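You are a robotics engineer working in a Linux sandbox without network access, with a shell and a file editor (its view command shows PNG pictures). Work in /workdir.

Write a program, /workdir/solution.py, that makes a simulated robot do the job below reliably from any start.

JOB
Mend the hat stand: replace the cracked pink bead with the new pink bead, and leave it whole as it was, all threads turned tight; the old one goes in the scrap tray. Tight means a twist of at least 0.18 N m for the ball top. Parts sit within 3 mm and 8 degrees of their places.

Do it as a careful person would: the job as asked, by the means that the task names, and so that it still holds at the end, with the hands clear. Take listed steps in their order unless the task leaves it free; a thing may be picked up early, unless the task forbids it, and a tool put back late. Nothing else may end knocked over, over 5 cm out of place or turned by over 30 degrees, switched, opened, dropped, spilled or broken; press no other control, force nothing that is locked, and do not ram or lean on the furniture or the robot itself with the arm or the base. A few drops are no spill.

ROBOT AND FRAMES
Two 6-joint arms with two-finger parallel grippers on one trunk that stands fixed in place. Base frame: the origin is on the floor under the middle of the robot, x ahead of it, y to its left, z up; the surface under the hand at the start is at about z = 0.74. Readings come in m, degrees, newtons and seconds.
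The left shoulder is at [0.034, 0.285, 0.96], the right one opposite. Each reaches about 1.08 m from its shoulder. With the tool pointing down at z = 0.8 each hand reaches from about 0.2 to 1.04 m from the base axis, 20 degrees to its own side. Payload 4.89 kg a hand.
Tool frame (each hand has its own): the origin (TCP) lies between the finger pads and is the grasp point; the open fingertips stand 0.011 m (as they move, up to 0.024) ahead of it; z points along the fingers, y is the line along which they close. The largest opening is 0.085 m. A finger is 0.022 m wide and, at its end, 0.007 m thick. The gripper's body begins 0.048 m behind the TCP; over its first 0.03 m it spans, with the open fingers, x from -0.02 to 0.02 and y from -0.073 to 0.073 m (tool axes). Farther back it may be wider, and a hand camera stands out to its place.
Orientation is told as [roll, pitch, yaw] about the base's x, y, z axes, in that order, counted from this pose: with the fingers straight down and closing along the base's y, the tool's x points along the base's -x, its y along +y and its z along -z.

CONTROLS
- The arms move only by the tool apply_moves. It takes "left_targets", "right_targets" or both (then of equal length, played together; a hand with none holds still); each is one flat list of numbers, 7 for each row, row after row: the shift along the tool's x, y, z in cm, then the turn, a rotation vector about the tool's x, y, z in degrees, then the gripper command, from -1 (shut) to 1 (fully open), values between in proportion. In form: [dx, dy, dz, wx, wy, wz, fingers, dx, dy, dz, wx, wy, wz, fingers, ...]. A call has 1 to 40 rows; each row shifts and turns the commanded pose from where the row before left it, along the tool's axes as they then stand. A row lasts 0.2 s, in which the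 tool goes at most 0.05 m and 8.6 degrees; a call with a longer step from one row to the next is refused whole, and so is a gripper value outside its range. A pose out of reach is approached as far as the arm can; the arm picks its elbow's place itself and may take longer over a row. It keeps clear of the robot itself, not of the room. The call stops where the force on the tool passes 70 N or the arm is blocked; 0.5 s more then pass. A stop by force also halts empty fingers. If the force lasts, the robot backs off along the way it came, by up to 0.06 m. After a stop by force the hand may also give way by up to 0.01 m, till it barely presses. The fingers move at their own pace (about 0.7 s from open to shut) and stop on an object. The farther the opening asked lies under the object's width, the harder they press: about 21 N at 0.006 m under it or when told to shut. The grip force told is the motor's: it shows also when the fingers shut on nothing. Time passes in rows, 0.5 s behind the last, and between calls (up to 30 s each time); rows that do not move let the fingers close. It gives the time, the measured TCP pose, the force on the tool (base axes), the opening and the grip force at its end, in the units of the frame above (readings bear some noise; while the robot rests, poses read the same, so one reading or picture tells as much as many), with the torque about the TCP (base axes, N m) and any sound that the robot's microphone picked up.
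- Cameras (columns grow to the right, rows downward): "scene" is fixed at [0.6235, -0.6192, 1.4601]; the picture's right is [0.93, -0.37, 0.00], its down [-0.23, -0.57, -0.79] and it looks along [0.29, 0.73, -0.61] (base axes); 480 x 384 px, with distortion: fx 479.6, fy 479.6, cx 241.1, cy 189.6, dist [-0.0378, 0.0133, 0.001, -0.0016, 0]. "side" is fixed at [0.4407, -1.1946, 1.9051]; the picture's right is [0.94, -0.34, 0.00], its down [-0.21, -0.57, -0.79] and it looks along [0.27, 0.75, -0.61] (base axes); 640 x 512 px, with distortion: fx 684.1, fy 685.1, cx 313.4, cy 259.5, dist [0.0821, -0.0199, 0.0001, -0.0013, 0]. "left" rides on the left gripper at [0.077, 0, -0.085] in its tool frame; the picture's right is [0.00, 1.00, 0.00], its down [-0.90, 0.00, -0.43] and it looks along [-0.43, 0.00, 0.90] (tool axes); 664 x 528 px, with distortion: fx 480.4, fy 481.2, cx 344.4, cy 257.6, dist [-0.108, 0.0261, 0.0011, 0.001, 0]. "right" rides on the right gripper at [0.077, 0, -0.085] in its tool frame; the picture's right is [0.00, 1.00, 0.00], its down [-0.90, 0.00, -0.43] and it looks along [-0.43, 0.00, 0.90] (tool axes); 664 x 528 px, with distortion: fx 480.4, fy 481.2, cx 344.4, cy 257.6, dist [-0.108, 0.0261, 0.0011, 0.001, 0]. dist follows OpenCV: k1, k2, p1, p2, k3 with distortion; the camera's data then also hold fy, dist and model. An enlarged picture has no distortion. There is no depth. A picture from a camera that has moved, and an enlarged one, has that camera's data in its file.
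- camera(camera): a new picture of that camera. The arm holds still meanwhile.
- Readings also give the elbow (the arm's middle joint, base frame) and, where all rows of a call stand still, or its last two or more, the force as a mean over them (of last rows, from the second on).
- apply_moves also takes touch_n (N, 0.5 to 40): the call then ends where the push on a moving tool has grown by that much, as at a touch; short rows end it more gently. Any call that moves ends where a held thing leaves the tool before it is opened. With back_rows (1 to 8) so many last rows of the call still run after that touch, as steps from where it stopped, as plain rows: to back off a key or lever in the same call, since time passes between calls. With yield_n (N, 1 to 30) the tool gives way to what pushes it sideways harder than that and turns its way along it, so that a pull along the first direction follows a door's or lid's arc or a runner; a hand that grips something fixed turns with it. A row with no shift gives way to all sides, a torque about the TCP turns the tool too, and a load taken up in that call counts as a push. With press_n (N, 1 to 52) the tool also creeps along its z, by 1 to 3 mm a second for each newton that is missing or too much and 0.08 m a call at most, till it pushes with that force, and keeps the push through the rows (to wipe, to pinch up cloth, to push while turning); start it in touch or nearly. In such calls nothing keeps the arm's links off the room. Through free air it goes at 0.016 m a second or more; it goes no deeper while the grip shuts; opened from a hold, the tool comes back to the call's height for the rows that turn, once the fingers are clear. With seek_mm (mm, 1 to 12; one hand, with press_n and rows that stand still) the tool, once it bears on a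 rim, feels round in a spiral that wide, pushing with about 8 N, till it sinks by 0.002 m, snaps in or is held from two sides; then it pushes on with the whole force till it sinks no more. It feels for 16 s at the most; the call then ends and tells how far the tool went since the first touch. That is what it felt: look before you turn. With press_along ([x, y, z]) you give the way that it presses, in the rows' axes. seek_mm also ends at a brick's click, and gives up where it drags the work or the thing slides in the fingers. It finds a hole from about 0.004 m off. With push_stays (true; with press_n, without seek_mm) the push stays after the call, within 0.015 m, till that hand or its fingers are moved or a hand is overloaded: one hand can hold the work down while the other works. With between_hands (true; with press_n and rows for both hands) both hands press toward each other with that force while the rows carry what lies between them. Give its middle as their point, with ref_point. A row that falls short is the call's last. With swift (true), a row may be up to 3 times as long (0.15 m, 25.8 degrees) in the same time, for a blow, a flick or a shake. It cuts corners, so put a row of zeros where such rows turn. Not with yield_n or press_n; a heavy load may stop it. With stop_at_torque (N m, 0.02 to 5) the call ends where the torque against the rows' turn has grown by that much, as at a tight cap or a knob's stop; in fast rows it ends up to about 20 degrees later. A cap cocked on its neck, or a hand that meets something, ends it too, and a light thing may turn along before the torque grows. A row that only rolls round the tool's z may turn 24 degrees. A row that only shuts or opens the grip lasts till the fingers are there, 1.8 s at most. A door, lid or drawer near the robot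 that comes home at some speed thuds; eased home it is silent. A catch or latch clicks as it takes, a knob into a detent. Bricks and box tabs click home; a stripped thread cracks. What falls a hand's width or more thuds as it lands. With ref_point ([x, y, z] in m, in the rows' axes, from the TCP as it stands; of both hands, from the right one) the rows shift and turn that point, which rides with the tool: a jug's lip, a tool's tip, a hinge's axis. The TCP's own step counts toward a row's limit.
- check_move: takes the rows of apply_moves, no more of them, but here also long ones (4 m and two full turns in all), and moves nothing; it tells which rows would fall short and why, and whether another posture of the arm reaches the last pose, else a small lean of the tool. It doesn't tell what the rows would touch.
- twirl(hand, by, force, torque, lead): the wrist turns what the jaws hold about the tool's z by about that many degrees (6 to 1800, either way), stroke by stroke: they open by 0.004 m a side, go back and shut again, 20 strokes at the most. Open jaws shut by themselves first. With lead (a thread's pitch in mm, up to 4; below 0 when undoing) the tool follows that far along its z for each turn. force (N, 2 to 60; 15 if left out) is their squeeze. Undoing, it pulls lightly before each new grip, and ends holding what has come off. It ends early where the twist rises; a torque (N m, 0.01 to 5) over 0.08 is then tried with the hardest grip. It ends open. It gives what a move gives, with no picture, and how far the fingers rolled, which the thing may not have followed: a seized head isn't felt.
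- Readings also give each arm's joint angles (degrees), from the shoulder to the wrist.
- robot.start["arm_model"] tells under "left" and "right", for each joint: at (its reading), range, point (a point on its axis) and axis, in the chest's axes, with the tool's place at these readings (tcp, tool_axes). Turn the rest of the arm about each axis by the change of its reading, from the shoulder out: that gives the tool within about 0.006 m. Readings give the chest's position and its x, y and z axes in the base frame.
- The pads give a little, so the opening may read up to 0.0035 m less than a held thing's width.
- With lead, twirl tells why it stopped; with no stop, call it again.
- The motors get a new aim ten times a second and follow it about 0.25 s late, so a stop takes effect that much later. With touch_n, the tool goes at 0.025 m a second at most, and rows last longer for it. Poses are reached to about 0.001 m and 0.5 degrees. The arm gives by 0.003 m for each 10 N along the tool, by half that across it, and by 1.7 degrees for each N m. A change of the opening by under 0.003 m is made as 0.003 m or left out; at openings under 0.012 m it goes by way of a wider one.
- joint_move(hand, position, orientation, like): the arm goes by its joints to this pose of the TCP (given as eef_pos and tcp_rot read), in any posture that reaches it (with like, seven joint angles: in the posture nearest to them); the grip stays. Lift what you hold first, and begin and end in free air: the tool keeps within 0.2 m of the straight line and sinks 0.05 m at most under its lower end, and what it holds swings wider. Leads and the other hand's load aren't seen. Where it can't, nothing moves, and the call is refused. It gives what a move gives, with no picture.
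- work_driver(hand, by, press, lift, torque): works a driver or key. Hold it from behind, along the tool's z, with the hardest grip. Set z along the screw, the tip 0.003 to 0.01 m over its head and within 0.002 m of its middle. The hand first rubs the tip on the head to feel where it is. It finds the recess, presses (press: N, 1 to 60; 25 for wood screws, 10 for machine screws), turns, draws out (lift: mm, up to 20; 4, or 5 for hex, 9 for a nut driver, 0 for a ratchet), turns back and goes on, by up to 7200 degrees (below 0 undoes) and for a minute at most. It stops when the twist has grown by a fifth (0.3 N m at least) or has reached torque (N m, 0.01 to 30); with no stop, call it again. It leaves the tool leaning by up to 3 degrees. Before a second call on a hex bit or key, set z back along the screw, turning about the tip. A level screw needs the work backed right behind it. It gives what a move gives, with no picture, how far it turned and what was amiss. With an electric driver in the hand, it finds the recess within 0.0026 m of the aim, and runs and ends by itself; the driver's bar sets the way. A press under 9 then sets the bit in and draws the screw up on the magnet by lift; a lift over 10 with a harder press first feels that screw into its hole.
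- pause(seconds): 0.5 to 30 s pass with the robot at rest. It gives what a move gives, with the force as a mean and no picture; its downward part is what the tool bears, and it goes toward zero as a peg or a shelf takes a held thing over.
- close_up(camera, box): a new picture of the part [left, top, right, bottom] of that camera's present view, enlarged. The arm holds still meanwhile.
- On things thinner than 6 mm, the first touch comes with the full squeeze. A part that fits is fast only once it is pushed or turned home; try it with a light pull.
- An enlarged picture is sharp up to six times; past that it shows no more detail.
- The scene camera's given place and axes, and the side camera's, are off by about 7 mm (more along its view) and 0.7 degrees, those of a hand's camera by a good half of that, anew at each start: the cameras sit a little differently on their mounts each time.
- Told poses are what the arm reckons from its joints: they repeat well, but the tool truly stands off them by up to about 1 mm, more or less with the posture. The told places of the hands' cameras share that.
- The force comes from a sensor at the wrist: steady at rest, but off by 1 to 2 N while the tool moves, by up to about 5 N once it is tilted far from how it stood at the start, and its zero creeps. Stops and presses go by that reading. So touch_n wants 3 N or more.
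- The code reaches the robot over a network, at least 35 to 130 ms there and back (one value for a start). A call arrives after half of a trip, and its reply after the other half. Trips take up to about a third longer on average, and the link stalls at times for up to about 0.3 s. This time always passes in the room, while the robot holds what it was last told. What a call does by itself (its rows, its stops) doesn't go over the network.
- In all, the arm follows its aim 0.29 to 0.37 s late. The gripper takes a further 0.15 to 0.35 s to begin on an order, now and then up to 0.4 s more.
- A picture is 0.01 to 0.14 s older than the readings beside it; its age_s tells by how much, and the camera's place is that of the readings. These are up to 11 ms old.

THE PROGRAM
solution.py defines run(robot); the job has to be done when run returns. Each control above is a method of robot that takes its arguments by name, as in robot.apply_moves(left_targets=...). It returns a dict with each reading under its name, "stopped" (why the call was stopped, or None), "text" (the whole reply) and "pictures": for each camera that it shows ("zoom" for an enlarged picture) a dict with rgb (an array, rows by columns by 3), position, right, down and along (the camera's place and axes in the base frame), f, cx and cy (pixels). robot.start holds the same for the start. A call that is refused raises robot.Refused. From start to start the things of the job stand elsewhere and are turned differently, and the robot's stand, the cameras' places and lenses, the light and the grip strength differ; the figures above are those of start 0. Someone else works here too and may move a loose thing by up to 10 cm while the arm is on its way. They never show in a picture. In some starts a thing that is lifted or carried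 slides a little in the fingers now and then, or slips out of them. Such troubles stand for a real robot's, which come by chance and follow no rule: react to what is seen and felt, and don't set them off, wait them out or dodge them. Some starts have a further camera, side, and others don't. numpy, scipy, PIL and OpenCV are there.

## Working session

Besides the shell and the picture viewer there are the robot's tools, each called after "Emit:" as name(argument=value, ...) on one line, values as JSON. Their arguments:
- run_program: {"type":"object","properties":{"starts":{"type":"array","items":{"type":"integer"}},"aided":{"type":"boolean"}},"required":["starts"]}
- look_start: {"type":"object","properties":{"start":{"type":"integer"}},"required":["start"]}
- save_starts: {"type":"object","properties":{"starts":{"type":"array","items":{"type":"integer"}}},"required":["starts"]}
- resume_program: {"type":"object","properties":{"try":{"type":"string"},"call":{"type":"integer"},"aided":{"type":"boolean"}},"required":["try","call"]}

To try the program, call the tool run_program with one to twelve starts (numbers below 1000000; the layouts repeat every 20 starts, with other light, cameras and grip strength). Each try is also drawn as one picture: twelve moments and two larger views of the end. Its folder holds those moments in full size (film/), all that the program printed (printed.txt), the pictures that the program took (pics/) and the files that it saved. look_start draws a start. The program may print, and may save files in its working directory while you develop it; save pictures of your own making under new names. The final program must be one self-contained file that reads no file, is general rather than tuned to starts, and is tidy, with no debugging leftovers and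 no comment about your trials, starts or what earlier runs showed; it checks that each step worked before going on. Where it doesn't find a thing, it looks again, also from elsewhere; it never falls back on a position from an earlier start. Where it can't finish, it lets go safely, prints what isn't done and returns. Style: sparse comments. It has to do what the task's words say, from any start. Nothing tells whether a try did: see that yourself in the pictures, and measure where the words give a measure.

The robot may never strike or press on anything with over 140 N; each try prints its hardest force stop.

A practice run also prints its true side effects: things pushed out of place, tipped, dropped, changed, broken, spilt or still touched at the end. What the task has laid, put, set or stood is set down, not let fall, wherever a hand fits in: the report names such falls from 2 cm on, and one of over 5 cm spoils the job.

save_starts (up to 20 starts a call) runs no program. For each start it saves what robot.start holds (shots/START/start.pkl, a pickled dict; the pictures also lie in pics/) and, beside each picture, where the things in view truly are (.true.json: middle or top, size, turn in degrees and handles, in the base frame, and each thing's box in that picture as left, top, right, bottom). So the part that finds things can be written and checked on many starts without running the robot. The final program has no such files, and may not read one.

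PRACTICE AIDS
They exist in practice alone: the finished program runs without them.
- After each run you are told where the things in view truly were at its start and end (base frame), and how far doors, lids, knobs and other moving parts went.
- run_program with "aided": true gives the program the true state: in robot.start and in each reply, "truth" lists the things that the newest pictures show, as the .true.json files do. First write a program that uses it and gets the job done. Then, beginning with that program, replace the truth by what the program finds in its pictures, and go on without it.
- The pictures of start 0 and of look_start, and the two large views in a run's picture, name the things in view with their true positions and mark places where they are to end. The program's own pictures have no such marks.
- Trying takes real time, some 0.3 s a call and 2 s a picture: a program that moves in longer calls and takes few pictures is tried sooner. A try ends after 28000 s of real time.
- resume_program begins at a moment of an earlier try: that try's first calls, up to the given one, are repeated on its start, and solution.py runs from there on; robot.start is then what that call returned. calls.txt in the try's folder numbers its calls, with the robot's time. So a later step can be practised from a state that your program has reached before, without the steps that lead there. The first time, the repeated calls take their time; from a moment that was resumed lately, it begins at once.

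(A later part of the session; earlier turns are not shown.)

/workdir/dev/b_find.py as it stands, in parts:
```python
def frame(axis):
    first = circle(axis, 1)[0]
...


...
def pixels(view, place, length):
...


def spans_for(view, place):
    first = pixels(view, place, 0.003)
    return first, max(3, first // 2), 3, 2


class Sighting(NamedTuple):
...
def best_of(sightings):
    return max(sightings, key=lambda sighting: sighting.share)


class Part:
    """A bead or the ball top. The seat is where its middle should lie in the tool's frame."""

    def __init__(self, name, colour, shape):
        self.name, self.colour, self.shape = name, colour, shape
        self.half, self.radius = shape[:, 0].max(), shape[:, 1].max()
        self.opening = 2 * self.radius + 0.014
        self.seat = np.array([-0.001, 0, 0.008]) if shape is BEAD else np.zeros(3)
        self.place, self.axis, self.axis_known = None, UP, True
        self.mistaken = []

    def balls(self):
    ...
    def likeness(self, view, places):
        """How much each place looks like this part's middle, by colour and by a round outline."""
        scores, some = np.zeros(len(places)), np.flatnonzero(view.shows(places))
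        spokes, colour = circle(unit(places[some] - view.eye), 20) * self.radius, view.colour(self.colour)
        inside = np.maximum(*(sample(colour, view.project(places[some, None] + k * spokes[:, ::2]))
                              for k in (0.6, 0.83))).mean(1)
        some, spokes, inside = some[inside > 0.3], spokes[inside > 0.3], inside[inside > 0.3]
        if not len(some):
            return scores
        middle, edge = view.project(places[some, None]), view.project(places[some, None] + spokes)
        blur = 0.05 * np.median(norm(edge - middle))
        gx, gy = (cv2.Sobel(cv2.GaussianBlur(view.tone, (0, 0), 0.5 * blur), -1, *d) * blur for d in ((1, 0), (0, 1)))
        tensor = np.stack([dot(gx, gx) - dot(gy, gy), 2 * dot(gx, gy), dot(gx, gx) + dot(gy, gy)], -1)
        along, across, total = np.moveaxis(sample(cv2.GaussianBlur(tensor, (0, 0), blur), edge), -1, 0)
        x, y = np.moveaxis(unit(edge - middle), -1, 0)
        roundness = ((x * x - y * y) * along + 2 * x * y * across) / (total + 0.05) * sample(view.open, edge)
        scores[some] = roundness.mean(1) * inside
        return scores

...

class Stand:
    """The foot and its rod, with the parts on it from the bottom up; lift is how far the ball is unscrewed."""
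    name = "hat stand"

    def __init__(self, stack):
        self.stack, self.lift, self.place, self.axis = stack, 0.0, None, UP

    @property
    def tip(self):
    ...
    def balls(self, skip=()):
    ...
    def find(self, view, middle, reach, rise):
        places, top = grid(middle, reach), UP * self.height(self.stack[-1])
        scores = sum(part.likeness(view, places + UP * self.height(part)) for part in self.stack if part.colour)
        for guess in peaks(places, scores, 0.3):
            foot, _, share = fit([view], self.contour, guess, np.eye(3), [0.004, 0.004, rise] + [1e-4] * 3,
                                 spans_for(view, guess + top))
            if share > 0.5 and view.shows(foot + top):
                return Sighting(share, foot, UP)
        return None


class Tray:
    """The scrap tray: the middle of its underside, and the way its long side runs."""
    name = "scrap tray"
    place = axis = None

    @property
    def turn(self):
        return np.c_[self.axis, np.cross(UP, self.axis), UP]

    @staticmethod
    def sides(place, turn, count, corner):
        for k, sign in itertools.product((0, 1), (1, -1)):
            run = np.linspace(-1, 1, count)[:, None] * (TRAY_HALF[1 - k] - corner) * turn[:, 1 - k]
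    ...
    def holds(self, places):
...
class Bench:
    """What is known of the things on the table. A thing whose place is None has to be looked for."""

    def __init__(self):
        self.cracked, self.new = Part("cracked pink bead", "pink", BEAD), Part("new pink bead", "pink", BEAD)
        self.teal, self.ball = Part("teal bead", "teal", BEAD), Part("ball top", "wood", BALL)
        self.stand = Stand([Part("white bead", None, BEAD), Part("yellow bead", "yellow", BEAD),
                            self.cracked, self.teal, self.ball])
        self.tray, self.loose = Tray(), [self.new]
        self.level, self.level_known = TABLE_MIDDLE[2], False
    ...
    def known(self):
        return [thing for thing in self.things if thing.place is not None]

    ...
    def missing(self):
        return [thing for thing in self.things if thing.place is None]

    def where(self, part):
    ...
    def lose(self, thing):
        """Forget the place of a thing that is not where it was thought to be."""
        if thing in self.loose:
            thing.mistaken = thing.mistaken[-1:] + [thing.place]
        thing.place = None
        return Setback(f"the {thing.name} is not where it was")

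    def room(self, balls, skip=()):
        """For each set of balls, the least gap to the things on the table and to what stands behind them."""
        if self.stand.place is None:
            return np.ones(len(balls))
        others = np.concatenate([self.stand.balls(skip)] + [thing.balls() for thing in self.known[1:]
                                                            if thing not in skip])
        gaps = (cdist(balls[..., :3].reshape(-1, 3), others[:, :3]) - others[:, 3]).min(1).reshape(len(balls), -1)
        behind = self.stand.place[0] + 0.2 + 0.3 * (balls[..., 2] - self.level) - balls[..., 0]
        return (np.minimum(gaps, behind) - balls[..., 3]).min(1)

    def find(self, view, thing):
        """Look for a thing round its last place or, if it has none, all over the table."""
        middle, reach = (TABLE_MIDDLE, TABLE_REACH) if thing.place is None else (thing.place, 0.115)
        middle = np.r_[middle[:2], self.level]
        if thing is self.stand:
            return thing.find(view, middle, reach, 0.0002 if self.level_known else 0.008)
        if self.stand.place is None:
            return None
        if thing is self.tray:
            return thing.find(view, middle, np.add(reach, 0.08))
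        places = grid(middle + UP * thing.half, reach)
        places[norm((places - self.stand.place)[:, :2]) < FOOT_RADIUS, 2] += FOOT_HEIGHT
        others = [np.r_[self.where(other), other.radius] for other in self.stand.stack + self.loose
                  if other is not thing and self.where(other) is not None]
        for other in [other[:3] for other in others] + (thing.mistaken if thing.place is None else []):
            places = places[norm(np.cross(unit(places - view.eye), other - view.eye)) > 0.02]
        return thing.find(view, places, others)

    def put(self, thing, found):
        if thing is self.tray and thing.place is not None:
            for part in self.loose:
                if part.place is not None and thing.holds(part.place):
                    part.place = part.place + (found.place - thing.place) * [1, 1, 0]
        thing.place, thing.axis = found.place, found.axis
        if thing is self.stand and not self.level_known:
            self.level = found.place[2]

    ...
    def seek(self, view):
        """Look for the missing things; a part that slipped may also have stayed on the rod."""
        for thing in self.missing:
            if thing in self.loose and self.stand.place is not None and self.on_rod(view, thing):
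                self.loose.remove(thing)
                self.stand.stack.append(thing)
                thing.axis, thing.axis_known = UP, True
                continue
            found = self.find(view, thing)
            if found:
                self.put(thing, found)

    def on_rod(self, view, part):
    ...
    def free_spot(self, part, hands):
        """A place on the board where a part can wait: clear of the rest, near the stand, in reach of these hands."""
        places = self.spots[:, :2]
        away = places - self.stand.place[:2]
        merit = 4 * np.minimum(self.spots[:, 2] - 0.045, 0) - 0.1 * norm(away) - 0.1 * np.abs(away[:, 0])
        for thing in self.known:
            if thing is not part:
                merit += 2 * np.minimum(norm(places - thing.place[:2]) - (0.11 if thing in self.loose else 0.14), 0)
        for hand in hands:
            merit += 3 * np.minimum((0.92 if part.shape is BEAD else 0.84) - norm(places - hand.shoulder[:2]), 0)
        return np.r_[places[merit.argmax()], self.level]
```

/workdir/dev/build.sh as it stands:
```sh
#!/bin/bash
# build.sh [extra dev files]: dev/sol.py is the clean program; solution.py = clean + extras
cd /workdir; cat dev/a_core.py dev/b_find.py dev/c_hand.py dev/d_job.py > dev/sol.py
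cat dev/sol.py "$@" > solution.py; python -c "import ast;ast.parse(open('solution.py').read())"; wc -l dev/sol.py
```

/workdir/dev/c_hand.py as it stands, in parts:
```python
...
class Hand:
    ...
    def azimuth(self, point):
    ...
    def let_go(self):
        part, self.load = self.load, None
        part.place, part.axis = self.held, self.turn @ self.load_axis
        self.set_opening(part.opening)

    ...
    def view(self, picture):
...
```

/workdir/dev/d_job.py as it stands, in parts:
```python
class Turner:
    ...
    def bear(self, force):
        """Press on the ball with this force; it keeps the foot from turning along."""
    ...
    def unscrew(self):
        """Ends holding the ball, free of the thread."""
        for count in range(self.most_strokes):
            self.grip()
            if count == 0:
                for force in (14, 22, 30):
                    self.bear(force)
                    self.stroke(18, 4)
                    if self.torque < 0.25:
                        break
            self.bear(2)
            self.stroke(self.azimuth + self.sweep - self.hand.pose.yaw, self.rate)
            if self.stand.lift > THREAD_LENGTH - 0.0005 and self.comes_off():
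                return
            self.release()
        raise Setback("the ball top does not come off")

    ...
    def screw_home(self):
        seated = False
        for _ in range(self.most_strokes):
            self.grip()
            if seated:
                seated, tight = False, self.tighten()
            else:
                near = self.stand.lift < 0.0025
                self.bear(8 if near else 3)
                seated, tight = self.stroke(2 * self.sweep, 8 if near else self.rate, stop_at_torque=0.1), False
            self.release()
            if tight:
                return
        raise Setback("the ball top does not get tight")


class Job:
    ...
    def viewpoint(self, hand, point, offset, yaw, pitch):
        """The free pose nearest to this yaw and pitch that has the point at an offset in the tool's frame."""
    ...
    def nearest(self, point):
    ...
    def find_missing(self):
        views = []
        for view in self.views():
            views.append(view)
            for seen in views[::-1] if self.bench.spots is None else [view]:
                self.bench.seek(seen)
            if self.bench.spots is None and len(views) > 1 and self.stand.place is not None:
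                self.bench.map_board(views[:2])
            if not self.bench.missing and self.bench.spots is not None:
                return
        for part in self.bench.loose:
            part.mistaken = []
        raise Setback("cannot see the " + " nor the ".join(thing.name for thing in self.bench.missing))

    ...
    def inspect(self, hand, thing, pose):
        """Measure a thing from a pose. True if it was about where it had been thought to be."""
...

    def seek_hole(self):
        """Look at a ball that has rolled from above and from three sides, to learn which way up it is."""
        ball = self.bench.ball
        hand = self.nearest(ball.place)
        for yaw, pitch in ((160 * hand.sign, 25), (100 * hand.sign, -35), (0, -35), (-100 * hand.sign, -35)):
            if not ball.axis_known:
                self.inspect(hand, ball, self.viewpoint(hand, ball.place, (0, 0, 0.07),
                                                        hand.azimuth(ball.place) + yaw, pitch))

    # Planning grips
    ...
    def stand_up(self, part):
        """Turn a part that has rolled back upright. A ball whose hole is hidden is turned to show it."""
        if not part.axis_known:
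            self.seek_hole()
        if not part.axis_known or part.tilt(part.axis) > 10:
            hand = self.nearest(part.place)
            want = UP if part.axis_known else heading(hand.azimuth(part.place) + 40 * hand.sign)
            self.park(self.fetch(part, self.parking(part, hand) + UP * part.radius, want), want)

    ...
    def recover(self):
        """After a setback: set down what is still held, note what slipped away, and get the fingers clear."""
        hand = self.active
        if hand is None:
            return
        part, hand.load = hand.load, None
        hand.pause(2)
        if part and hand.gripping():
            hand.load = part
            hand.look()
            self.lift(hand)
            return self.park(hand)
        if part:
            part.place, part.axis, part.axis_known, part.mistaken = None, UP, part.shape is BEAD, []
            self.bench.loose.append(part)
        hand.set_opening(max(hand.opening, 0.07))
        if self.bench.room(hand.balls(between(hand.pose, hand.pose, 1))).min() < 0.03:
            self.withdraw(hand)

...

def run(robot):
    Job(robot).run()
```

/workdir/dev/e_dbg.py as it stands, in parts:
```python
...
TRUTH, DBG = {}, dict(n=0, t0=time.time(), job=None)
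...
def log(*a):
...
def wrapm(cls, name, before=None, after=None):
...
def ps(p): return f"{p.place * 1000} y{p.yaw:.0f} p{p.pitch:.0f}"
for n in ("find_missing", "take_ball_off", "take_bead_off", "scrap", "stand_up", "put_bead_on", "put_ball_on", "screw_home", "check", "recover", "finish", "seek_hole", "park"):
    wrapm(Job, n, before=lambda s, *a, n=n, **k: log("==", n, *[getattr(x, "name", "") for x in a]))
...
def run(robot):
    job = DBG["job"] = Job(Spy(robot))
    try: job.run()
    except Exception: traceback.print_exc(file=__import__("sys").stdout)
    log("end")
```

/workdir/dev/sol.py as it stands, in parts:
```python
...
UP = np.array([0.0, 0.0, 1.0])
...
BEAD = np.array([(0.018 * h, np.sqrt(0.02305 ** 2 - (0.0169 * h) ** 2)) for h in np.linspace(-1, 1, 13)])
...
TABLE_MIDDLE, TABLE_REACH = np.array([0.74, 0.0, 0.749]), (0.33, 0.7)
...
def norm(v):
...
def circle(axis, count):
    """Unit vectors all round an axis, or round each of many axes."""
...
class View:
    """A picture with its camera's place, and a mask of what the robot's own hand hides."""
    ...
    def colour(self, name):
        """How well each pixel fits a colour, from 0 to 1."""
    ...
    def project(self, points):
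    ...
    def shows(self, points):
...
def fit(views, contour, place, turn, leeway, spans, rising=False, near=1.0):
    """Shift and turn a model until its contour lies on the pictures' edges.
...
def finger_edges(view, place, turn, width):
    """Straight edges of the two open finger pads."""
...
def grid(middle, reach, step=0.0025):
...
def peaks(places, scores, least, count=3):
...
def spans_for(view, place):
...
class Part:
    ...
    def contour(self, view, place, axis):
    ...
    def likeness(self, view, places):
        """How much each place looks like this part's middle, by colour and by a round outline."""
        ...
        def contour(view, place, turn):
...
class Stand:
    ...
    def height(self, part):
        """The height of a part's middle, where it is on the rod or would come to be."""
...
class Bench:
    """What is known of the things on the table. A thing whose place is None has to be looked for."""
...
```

View /workdir/my/a.png

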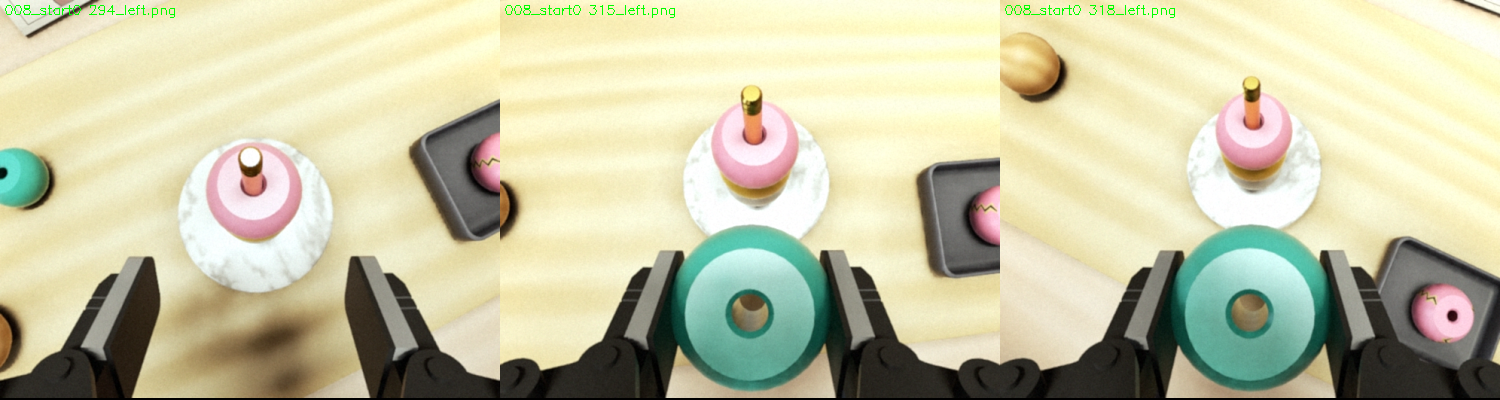

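```bash
cd /workdir && cat > dev/data.py <<'EOF'
import sys,glob,json,pickle,time; sys.path.insert(0,'dev')
from sol import *
np.set_printoptions(precision=2,suppress=True,linewidth=200)
A0=np.array([[0,1,0],[-0.9026,0,-0.4304],[-0.4304,0,0.9026]]); E0=np.array([0.07685,0,-0.0846])
def load(path):
    d = json.load(open(path + '.json')); d['rgb'] = cv2.imread(path + '.png')[..., ::-1]; return d
def mount(pics,w=0.0851):
    pic=dict(pics[0],rgb=np.mean([p['rgb'] for p in pics],0)); v=View(pic,E0,A0)
    p,T,s=fit([v],lambda v,p,T:finger_edges(v,p,T,w),np.zeros(3),np.eye(3),[0.003]*3+[0.004]*3,(35,14,6,3),True)
    return (E0-p)@T,A0@T,s
def hview(pic,p,R,m): return View(pic,p+R@m[0],m[1]@R.T)
def pose_of(pic):
    R=np.array([pic[k] for k in ('right','down','along')]).T@A0; return np.array(pic['position'])-R@E0,R
def getview(run,n,side):
    fs=sorted(glob.glob(f'{run}/pics/*_{side}.png'))[:2]; m=mount([load(f[:-4]) for f in fs])
    pic=load(f'{run}/pics/{n:03d}_{side}'); return hview(pic,*pose_of(pic),m)
def draw(v,pts,col=(0,255,0),im=None):
    im=v.rgb.astype(np.uint8).copy() if im is None else im
    for u in v.project(pts): cv2.circle(im,tuple(np.round(u).astype(int)),1,col,-1)
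    return im
def mont(ims,cols,w=400,out='my/a.png'):
    ims=[cv2.resize(i,(w,int(w*ims[0].shape[0]/ims[0].shape[1])),interpolation=cv2.INTER_AREA) for i in ims]
    while len(ims)%cols: ims.append(ims[0]*0)
    cv2.imwrite(out,np.vstack([np.hstack(ims[i:i+cols]) for i in range(0,len(ims),cols)])[...,::-1])
EOF
cat > dev/t1.py <<'EOF'
from data import *
b=Bench(); st=b.stand; st.stack[2:]=[b.new]; ims=[]
for n in (294,315,318):
    v=getview('runs/008_start0',n,'left'); mid=np.array([0.858,0.073,0.749]); P=grid(mid,0.115)
    sc=[p.likeness(v,P+UP*st.height(p)) for p in st.stack if p.colour]
    for g in peaks(P,sum(sc),0.05):
        f,_,s=fit([v],st.contour,g,np.eye(3),[0.004,0.004,0.0002]+[1e-4]*3,spans_for(v,g+UP*0.108))
        print(n,g*1000,[round(x[norm(P-g).argmin()],2) for x in sc],f*1000,round(s,2))
    f,_,s=fit([v],st.contour,mid,np.eye(3),[0.004,0.004,0.0002]+[1e-4]*3,spans_for(v,g+UP*0.108)); print('  direct',f*1000,s)
    ims.append(draw(v,st.contour(v,f,None)[0])[60:400,160:520]); ims.append(np.repeat((v.colour('pink')*255).astype(np.uint8)[...,None],3,2)[60:400,160:520])
mont(ims[::2]+ims[1::2],3,500)
EOF
python dev/t1.py
```

```text
294 [860.5  73.  749. ] [np.float64(0.0), np.float64(0.85)] [858.04  73.18 749.37] 0.66
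294 [830.5 -34.5 749. ] [np.float64(0.0), np.float64(0.11)] [828.31 -33.09 749.03] 0.2
294 [858.  88. 749.] [np.float64(0.0), np.float64(0.11)] [858.45  89.41 748.95] 0.19
  direct [858.05  73.18 749.37] 0.6610169491525424
315 [858.   70.5 749. ] [np.float64(0.0), np.float64(0.56)] [858.27  73.22 749.18] 0.64
315 [768.  98. 749.] [np.float64(0.4), np.float64(0.0)] [767.56  97.04 748.99] 0.25
315 [765.5  70.5 749. ] [np.float64(0.38), np.float64(0.0)] [766.41  70.75 748.99] 0.22
  direct [858.27  73.22 749.18] 0.6323529411764706
318 [853.   70.5 749. ] [np.float64(0.12), np.float64(0.48)] [853.22  70.63 748.99] 0.26
318 [755.5  23.  749. ] [np.float64(0.31), np.float64(0.0)] [752.79  20.52 749.04] 0.23
318 [865.5  80.5 749. ] [np.float64(0.0), np.float64(0.27)] [864.88  78.49 748.95] 0.25
  direct [858.64  74.11 749.11] 0.6428571428571429
```

View /workdir/my/a.png

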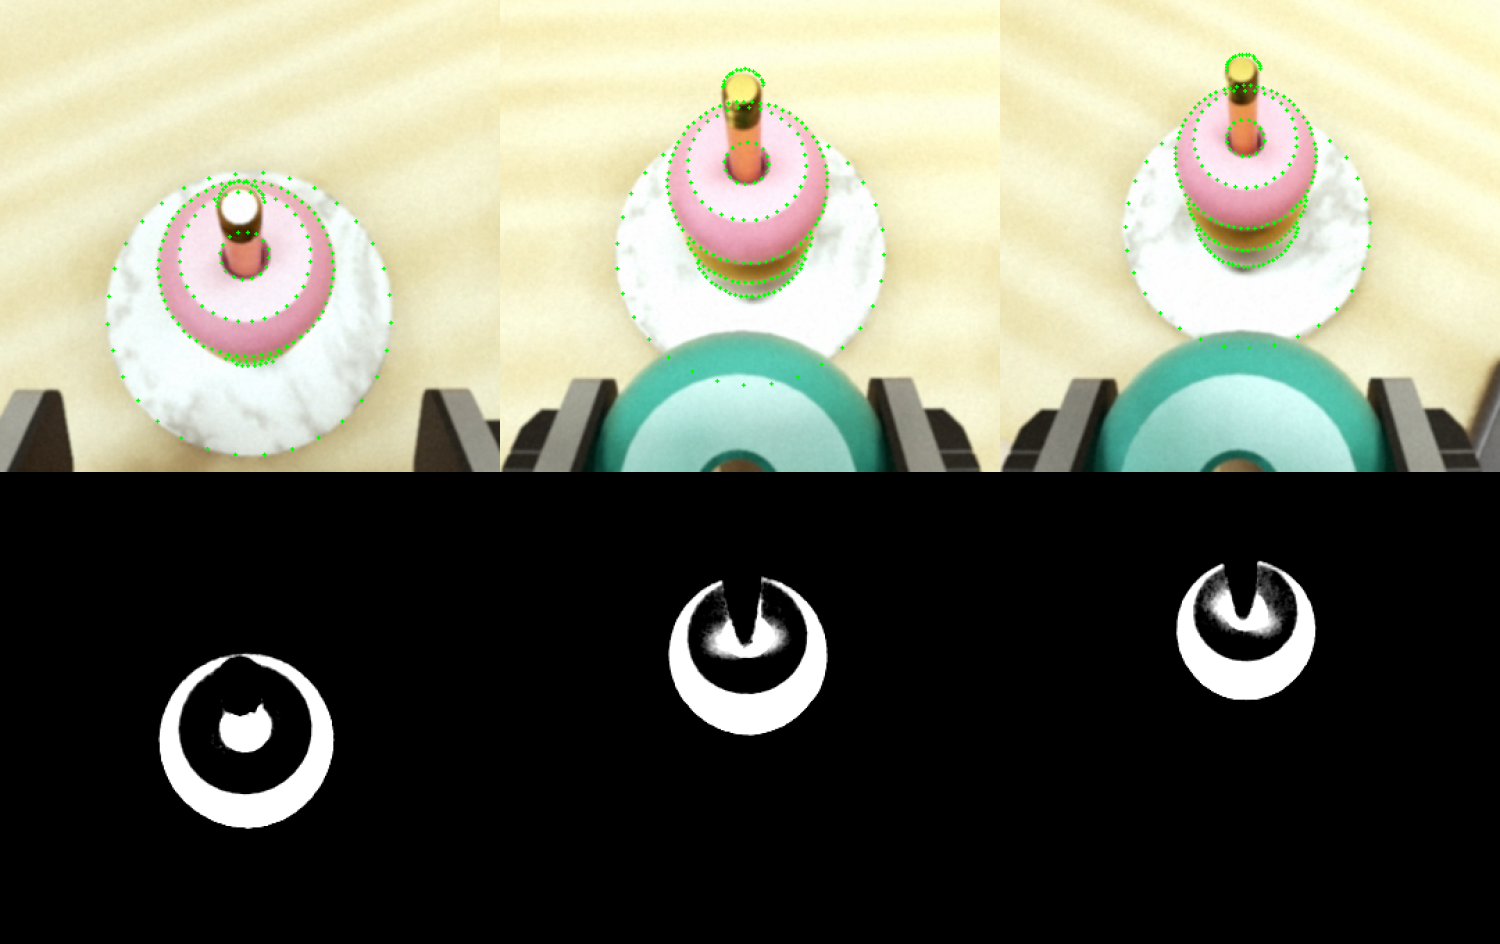

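```bash
cd /workdir && python - <<'EOF'
def sub(s,a,b,n=1):
    assert s.count(a)>=1,(a,); assert n==0 or s.count(a)==n,(a,s.count(a)); return s.replace(a,b)
s=open('dev/b_find.py').read()
s=sub(s,"scores[some] = roundness.mean(1) * inside","scores[some] = roundness.mean(1) * np.minimum(inside / 0.6, 1)")
s=sub(s,'''class Part:
    """A bead or the ball top. The seat is where its middle should lie in the tool's frame."""
''','''class Thing:
    """Something on the table; while it is lost, its place is the last that was known, if any."""
    place, axis, lost = None, UP, True


class Part(Thing):
    """A bead or the ball top. The seat is where its middle should lie in the tool's frame."""
''')
s=sub(s,"""        self.place, self.axis, self.axis_known = None, UP, True
        self.mistaken = []
""","""        self.axis_known, self.mistaken = True, []
""")
s=sub(s,"class Stand:","class Stand(Thing):")
s=sub(s,"self.stack, self.lift, self.place, self.axis = stack, 0.0, None, UP","self.stack, self.lift = stack, 0.0")
s=sub(s,"class Tray:","class Tray(Thing):")
s=sub(s,"    place = axis = None\n","")
s=sub(s,'''        for guess in peaks(places, scores, 0.3):
            foot, _, share = fit([view], self.contour, guess, np.eye(3), [0.004, 0.004, rise] + [1e-4] * 3,
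                                 spans_for(view, guess + top))
            if share > 0.5 and view.shows(foot + top):
                return Sighting(share, foot, UP)
        return None
''','''        sightings = []
        for foot in peaks(places, scores, 0.3) + [middle] * (not self.lost):
            for _ in range(2):
                foot, _, share = fit([view], self.contour, np.r_[foot[:2], middle[2]], np.eye(3),
                                     [0.004, 0.004, rise] + [1e-4] * 3, spans_for(view, foot + top), near=1.6)
            if share > 0.58 and view.shows(foot + top):
                sightings.append(Sighting(share, foot, UP))
        return best_of(sightings)
''')
s=sub(s,"return max(sightings, key=lambda sighting: sighting.share)","return max(sightings, key=lambda sighting: sighting.share, default=None)")
s=sub(s,'"""What is known of the things on the table. A thing whose place is None has to be looked for."""','"""What is known of the things on the table."""')
s=sub(s,"return [thing for thing in self.things if thing.place is not None]","return [thing for thing in self.things if not thing.lost]")
s=sub(s,"return [thing for thing in self.things if thing.place is None]","return [thing for thing in self.things if thing.lost]")
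s=sub(s,'''        """Forget the place of a thing that is not where it was thought to be."""
        if thing in self.loose:
            thing.mistaken = thing.mistaken[-1:] + [thing.place]
        thing.place = None
''','''        if thing in self.loose:
            thing.mistaken = thing.mistaken[-1:] + [thing.place]
        thing.lost = True
''')
s=sub(s,'''        others = np.concatenate([self.stand.balls(skip)] + [thing.balls() for thing in self.known[1:]
                                                            if thing not in skip])
''','''        others = np.concatenate([self.stand.balls(skip)] + [thing.balls() for thing in self.known
                                                            if thing not in (self.stand, *skip)])
''')
s=sub(s,'"""Look for a thing round its last place or, if it has none, all over the table."""','"""Look for a thing round its place or, if it is lost, all over the table."""')
s=sub(s,"(TABLE_MIDDLE, TABLE_REACH) if thing.place is None else","(TABLE_MIDDLE, TABLE_REACH) if thing.lost else")
s=sub(s,'''        if self.stand.place is None:
            return None
''','''        if self.stand.lost:
            return None
''')
s=sub(s,'''        others = [np.r_[self.where(other), other.radius] for other in self.stand.stack + self.loose
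                  if other is not thing and self.where(other) is not None]
        for other in [other[:3] for other in others] + (thing.mistaken if thing.place is None else []):
''','''        others = [np.r_[self.where(other), other.radius] for other in self.stand.stack + self.known
                  if isinstance(other, Part) and other is not thing]
        for other in [other[:3] for other in others] + thing.mistaken * thing.lost:
''')
s=sub(s,"                if part.place is not None and thing.holds(part.place):","                if not part.lost and thing.holds(part.place):")
s=sub(s,"thing.place, thing.axis = found.place, found.axis","thing.place, thing.axis, thing.lost = found.place, found.axis, False")
s=sub(s,"if thing in self.loose and self.stand.place is not None and self.on_rod(view, thing):","if thing in self.loose and not self.stand.lost and self.on_rod(view, thing):")
s=sub(s,"- 0.1 * norm(away) - 0.1 * np.abs(away[:, 0])","- 0.1 * norm(away) - 0.15 * np.abs(away[:, 0] + 0.03)")
open('dev/b_find.py','w').write(s)

s=open('dev/c_hand.py').read()
s=sub(s,"part.place, part.axis = self.held, self.turn @ self.load_axis","part.place, part.axis, part.lost = self.held, self.turn @ self.load_axis, False")
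open('dev/c_hand.py','w').write(s)

s=open('dev/d_job.py').read()
s=sub(s,"            self.bear(2)\n","            self.bear(4)\n")
s=sub(s,"self.bear(8 if near else 3)","self.bear(9 if near else 4)")
s=sub(s,"len(views) > 1 and self.stand.place is not None:","len(views) > 1 and not self.stand.lost:")
s=sub(s,'''    def seek_hole(self):
        """Look at a ball that has rolled from above and from three sides, to learn which way up it is."""
        ball = self.bench.ball
        hand = self.nearest(ball.place)
        for yaw, pitch in ((160 * hand.sign, 25), (100 * hand.sign, -35), (0, -35), (-100 * hand.sign, -35)):
            if not ball.axis_known:
                self.inspect(hand, ball, self.viewpoint(hand, ball.place, (0, 0, 0.07),
                                                        hand.azimuth(ball.place) + yaw, pitch))
''','''    def examine(self, part):
        """Learn which way up a part lies: from above and, while the ball's hole is hidden, from three sides."""
        hand = self.nearest(part.place)
        for yaw, pitch in ((160 * hand.sign, 25), (100 * hand.sign, -35), (0, -35), (-100 * hand.sign, -35)):
            yaw += hand.azimuth(part.place)
            self.inspect(hand, part, self.viewpoint(hand, part.place, (0, 0, 0.07), yaw, pitch))
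            if part.axis_known:
                break
''')
s=sub(s,'''        if not part.axis_known:
            self.seek_hole()
''','''        self.examine(part)
''')
s=sub(s,"            part.place, part.axis, part.axis_known, part.mistaken = None, UP, part.shape is BEAD, []","            part.lost, part.axis, part.axis_known, part.mistaken = True, UP, part.shape is BEAD, []")
open('dev/d_job.py','w').write(s)

s=open('dev/e_dbg.py').read()
s=sub(s,'"seek_hole"','"examine"')
s=sub(s,"def run(robot):",'''import pickle, copy
DUMP = []
def _dump(s, view, wanted=None):
    if len(DUMP) < 70:
        DUMP.append(dict(n=DBG["n"], jpg=cv2.imencode(".png", np.clip(view.rgb, 0, 255).astype(np.uint8))[1], view={k: getattr(view, k) for k in ("eye", "axes", "focal", "middle", "dist")}, open=np.packbits(view.open > 0),
                         wanted=wanted and wanted.name, level=s.level, level_known=s.level_known, lift=s.stand.lift, stack=[p.name for p in s.stand.stack], things={t.name: (t.place, t.axis, t.lost) for t in s.things}, truth=copy.deepcopy(TRUTH)))
wrapm(Bench, "notice", before=_dump, after=lambda s, r, view, wanted=None: wanted and not r and log("  NOT SEEN", wanted.name))
wrapm(Bench, "seek", before=_dump)
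def run(robot):''')
s=sub(s,'    log("end")','    log("end"); pickle.dump(DUMP, open("dump.pkl", "wb"))')
open('dev/e_dbg.py','w').write(s)
EOF
dev/build.sh dev/e_dbg.py; sed -i 's/mid=np.array/st.lost=False; print(st.find(v,np.array([0.85,0.08,0.749]),0.115,0.0002)); mid=np.array/' dev/t1.py; python dev/t1.py
```

```text
1428 dev/sol.py
Sighting(share=np.float64(0.864406779661017), place=array([0.86, 0.07, 0.75]), axis=array([0., 0., 1.]))
294 [858.  73. 749.] [np.float64(0.0), np.float64(0.93)] [858.05  73.18 749.37] 0.66
294 [830.5 -34.5 749. ] [np.float64(0.0), np.float64(0.18)] [828.31 -33.09 749.03] 0.2
294 [858.  88. 749.] [np.float64(0.0), np.float64(0.18)] [858.45  89.41 748.95] 0.19
  direct [858.05  73.18 749.37] 0.6610169491525424
Sighting(share=np.float64(0.8529411764705882), place=array([0.86, 0.07, 0.75]), axis=array([0., 0., 1.]))
315 [858.  73. 749.] [np.float64(0.0), np.float64(0.79)] [858.27  73.22 749.18] 0.63
315 [768.  98. 749.] [np.float64(0.5), np.float64(0.0)] [767.56  97.04 748.99] 0.25
315 [765.5  70.5 749. ] [np.float64(0.48), np.float64(0.0)] [766.41  70.75 748.99] 0.22
  direct [858.27  73.22 749.18] 0.6323529411764706
Sighting(share=np.float64(0.8428571428571429), place=array([0.86, 0.07, 0.75]), axis=array([0., 0., 1.]))
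318 [853.   70.5 749. ] [np.float64(0.21), np.float64(0.57)] [853.22  70.63 748.99] 0.26
318 [865.5  80.5 749. ] [np.float64(0.0), np.float64(0.41)] [864.88  78.49 748.95] 0.25
318 [755.5  20.5 749. ] [np.float64(0.32), np.float64(0.0)] [754.5   18.38 748.99] 0.2
  direct [858.63  74.11 749.11] 0.638095238095238
```

```bash
cd /workdir && python - <<'EOF'
def sub(s,a,b,n=1):
    assert s.count(a)>=1,(a,); assert n==0 or s.count(a)==n,(a,s.count(a)); return s.replace(a,b)
s=open('dev/b_find.py').read()
s=sub(s,'''def spans_for(view, place):
    first = pixels(view, place, 0.003)
''','''def spans_for(view, place, doubt=0.003):
    first = pixels(view, place, doubt)
''')
s=sub(s,"            for _ in range(2):\n                foot,","            for doubt in (0.006, 0.002):\n                foot,")
s=sub(s,"spans_for(view, foot + top), near=1.6","spans_for(view, foot + top, doubt), near=1.6")
open('dev/b_find.py','w').write(s)
EOF
dev/build.sh dev/e_dbg.py; sed -i 's/st.lost=False; print(st.find(v,np.array(\[0.85,0.08,0.749\]),0.115,0.0002))/print([(round(r.share,2),r.place*1000) if r else None for r in [st.find(v,np.array([0.85+k*0.0007,0.08+k*0.0009,0.749]),0.115,0.0002) for k in range(4)]])/' dev/t1.py; python dev/t1.py | grep '^\['
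```

```text
1428 dev/sol.py
[(np.float64(0.86), array([858.04,  73.18, 749.37])), (np.float64(0.86), array([858.04,  73.18, 749.37])), (np.float64(0.86), array([858.04,  73.18, 749.37])), (np.float64(0.86), array([858.04,  73.18, 749.37]))]
[(np.float64(0.85), array([858.27,  73.22, 749.17])), (np.float64(0.85), array([858.27,  73.22, 749.18])), (np.float64(0.85), array([858.27,  73.22, 749.18])), (np.float64(0.85), array([858.27,  73.22, 749.18]))]
[(np.float64(0.84), array([858.63,  74.11, 749.11])), (np.float64(0.84), array([858.63,  74.11, 749.11])), (np.float64(0.84), array([858.63,  74.11, 749.11])), (np.float64(0.84), array([858.64,  74.11, 749.11]))]
```

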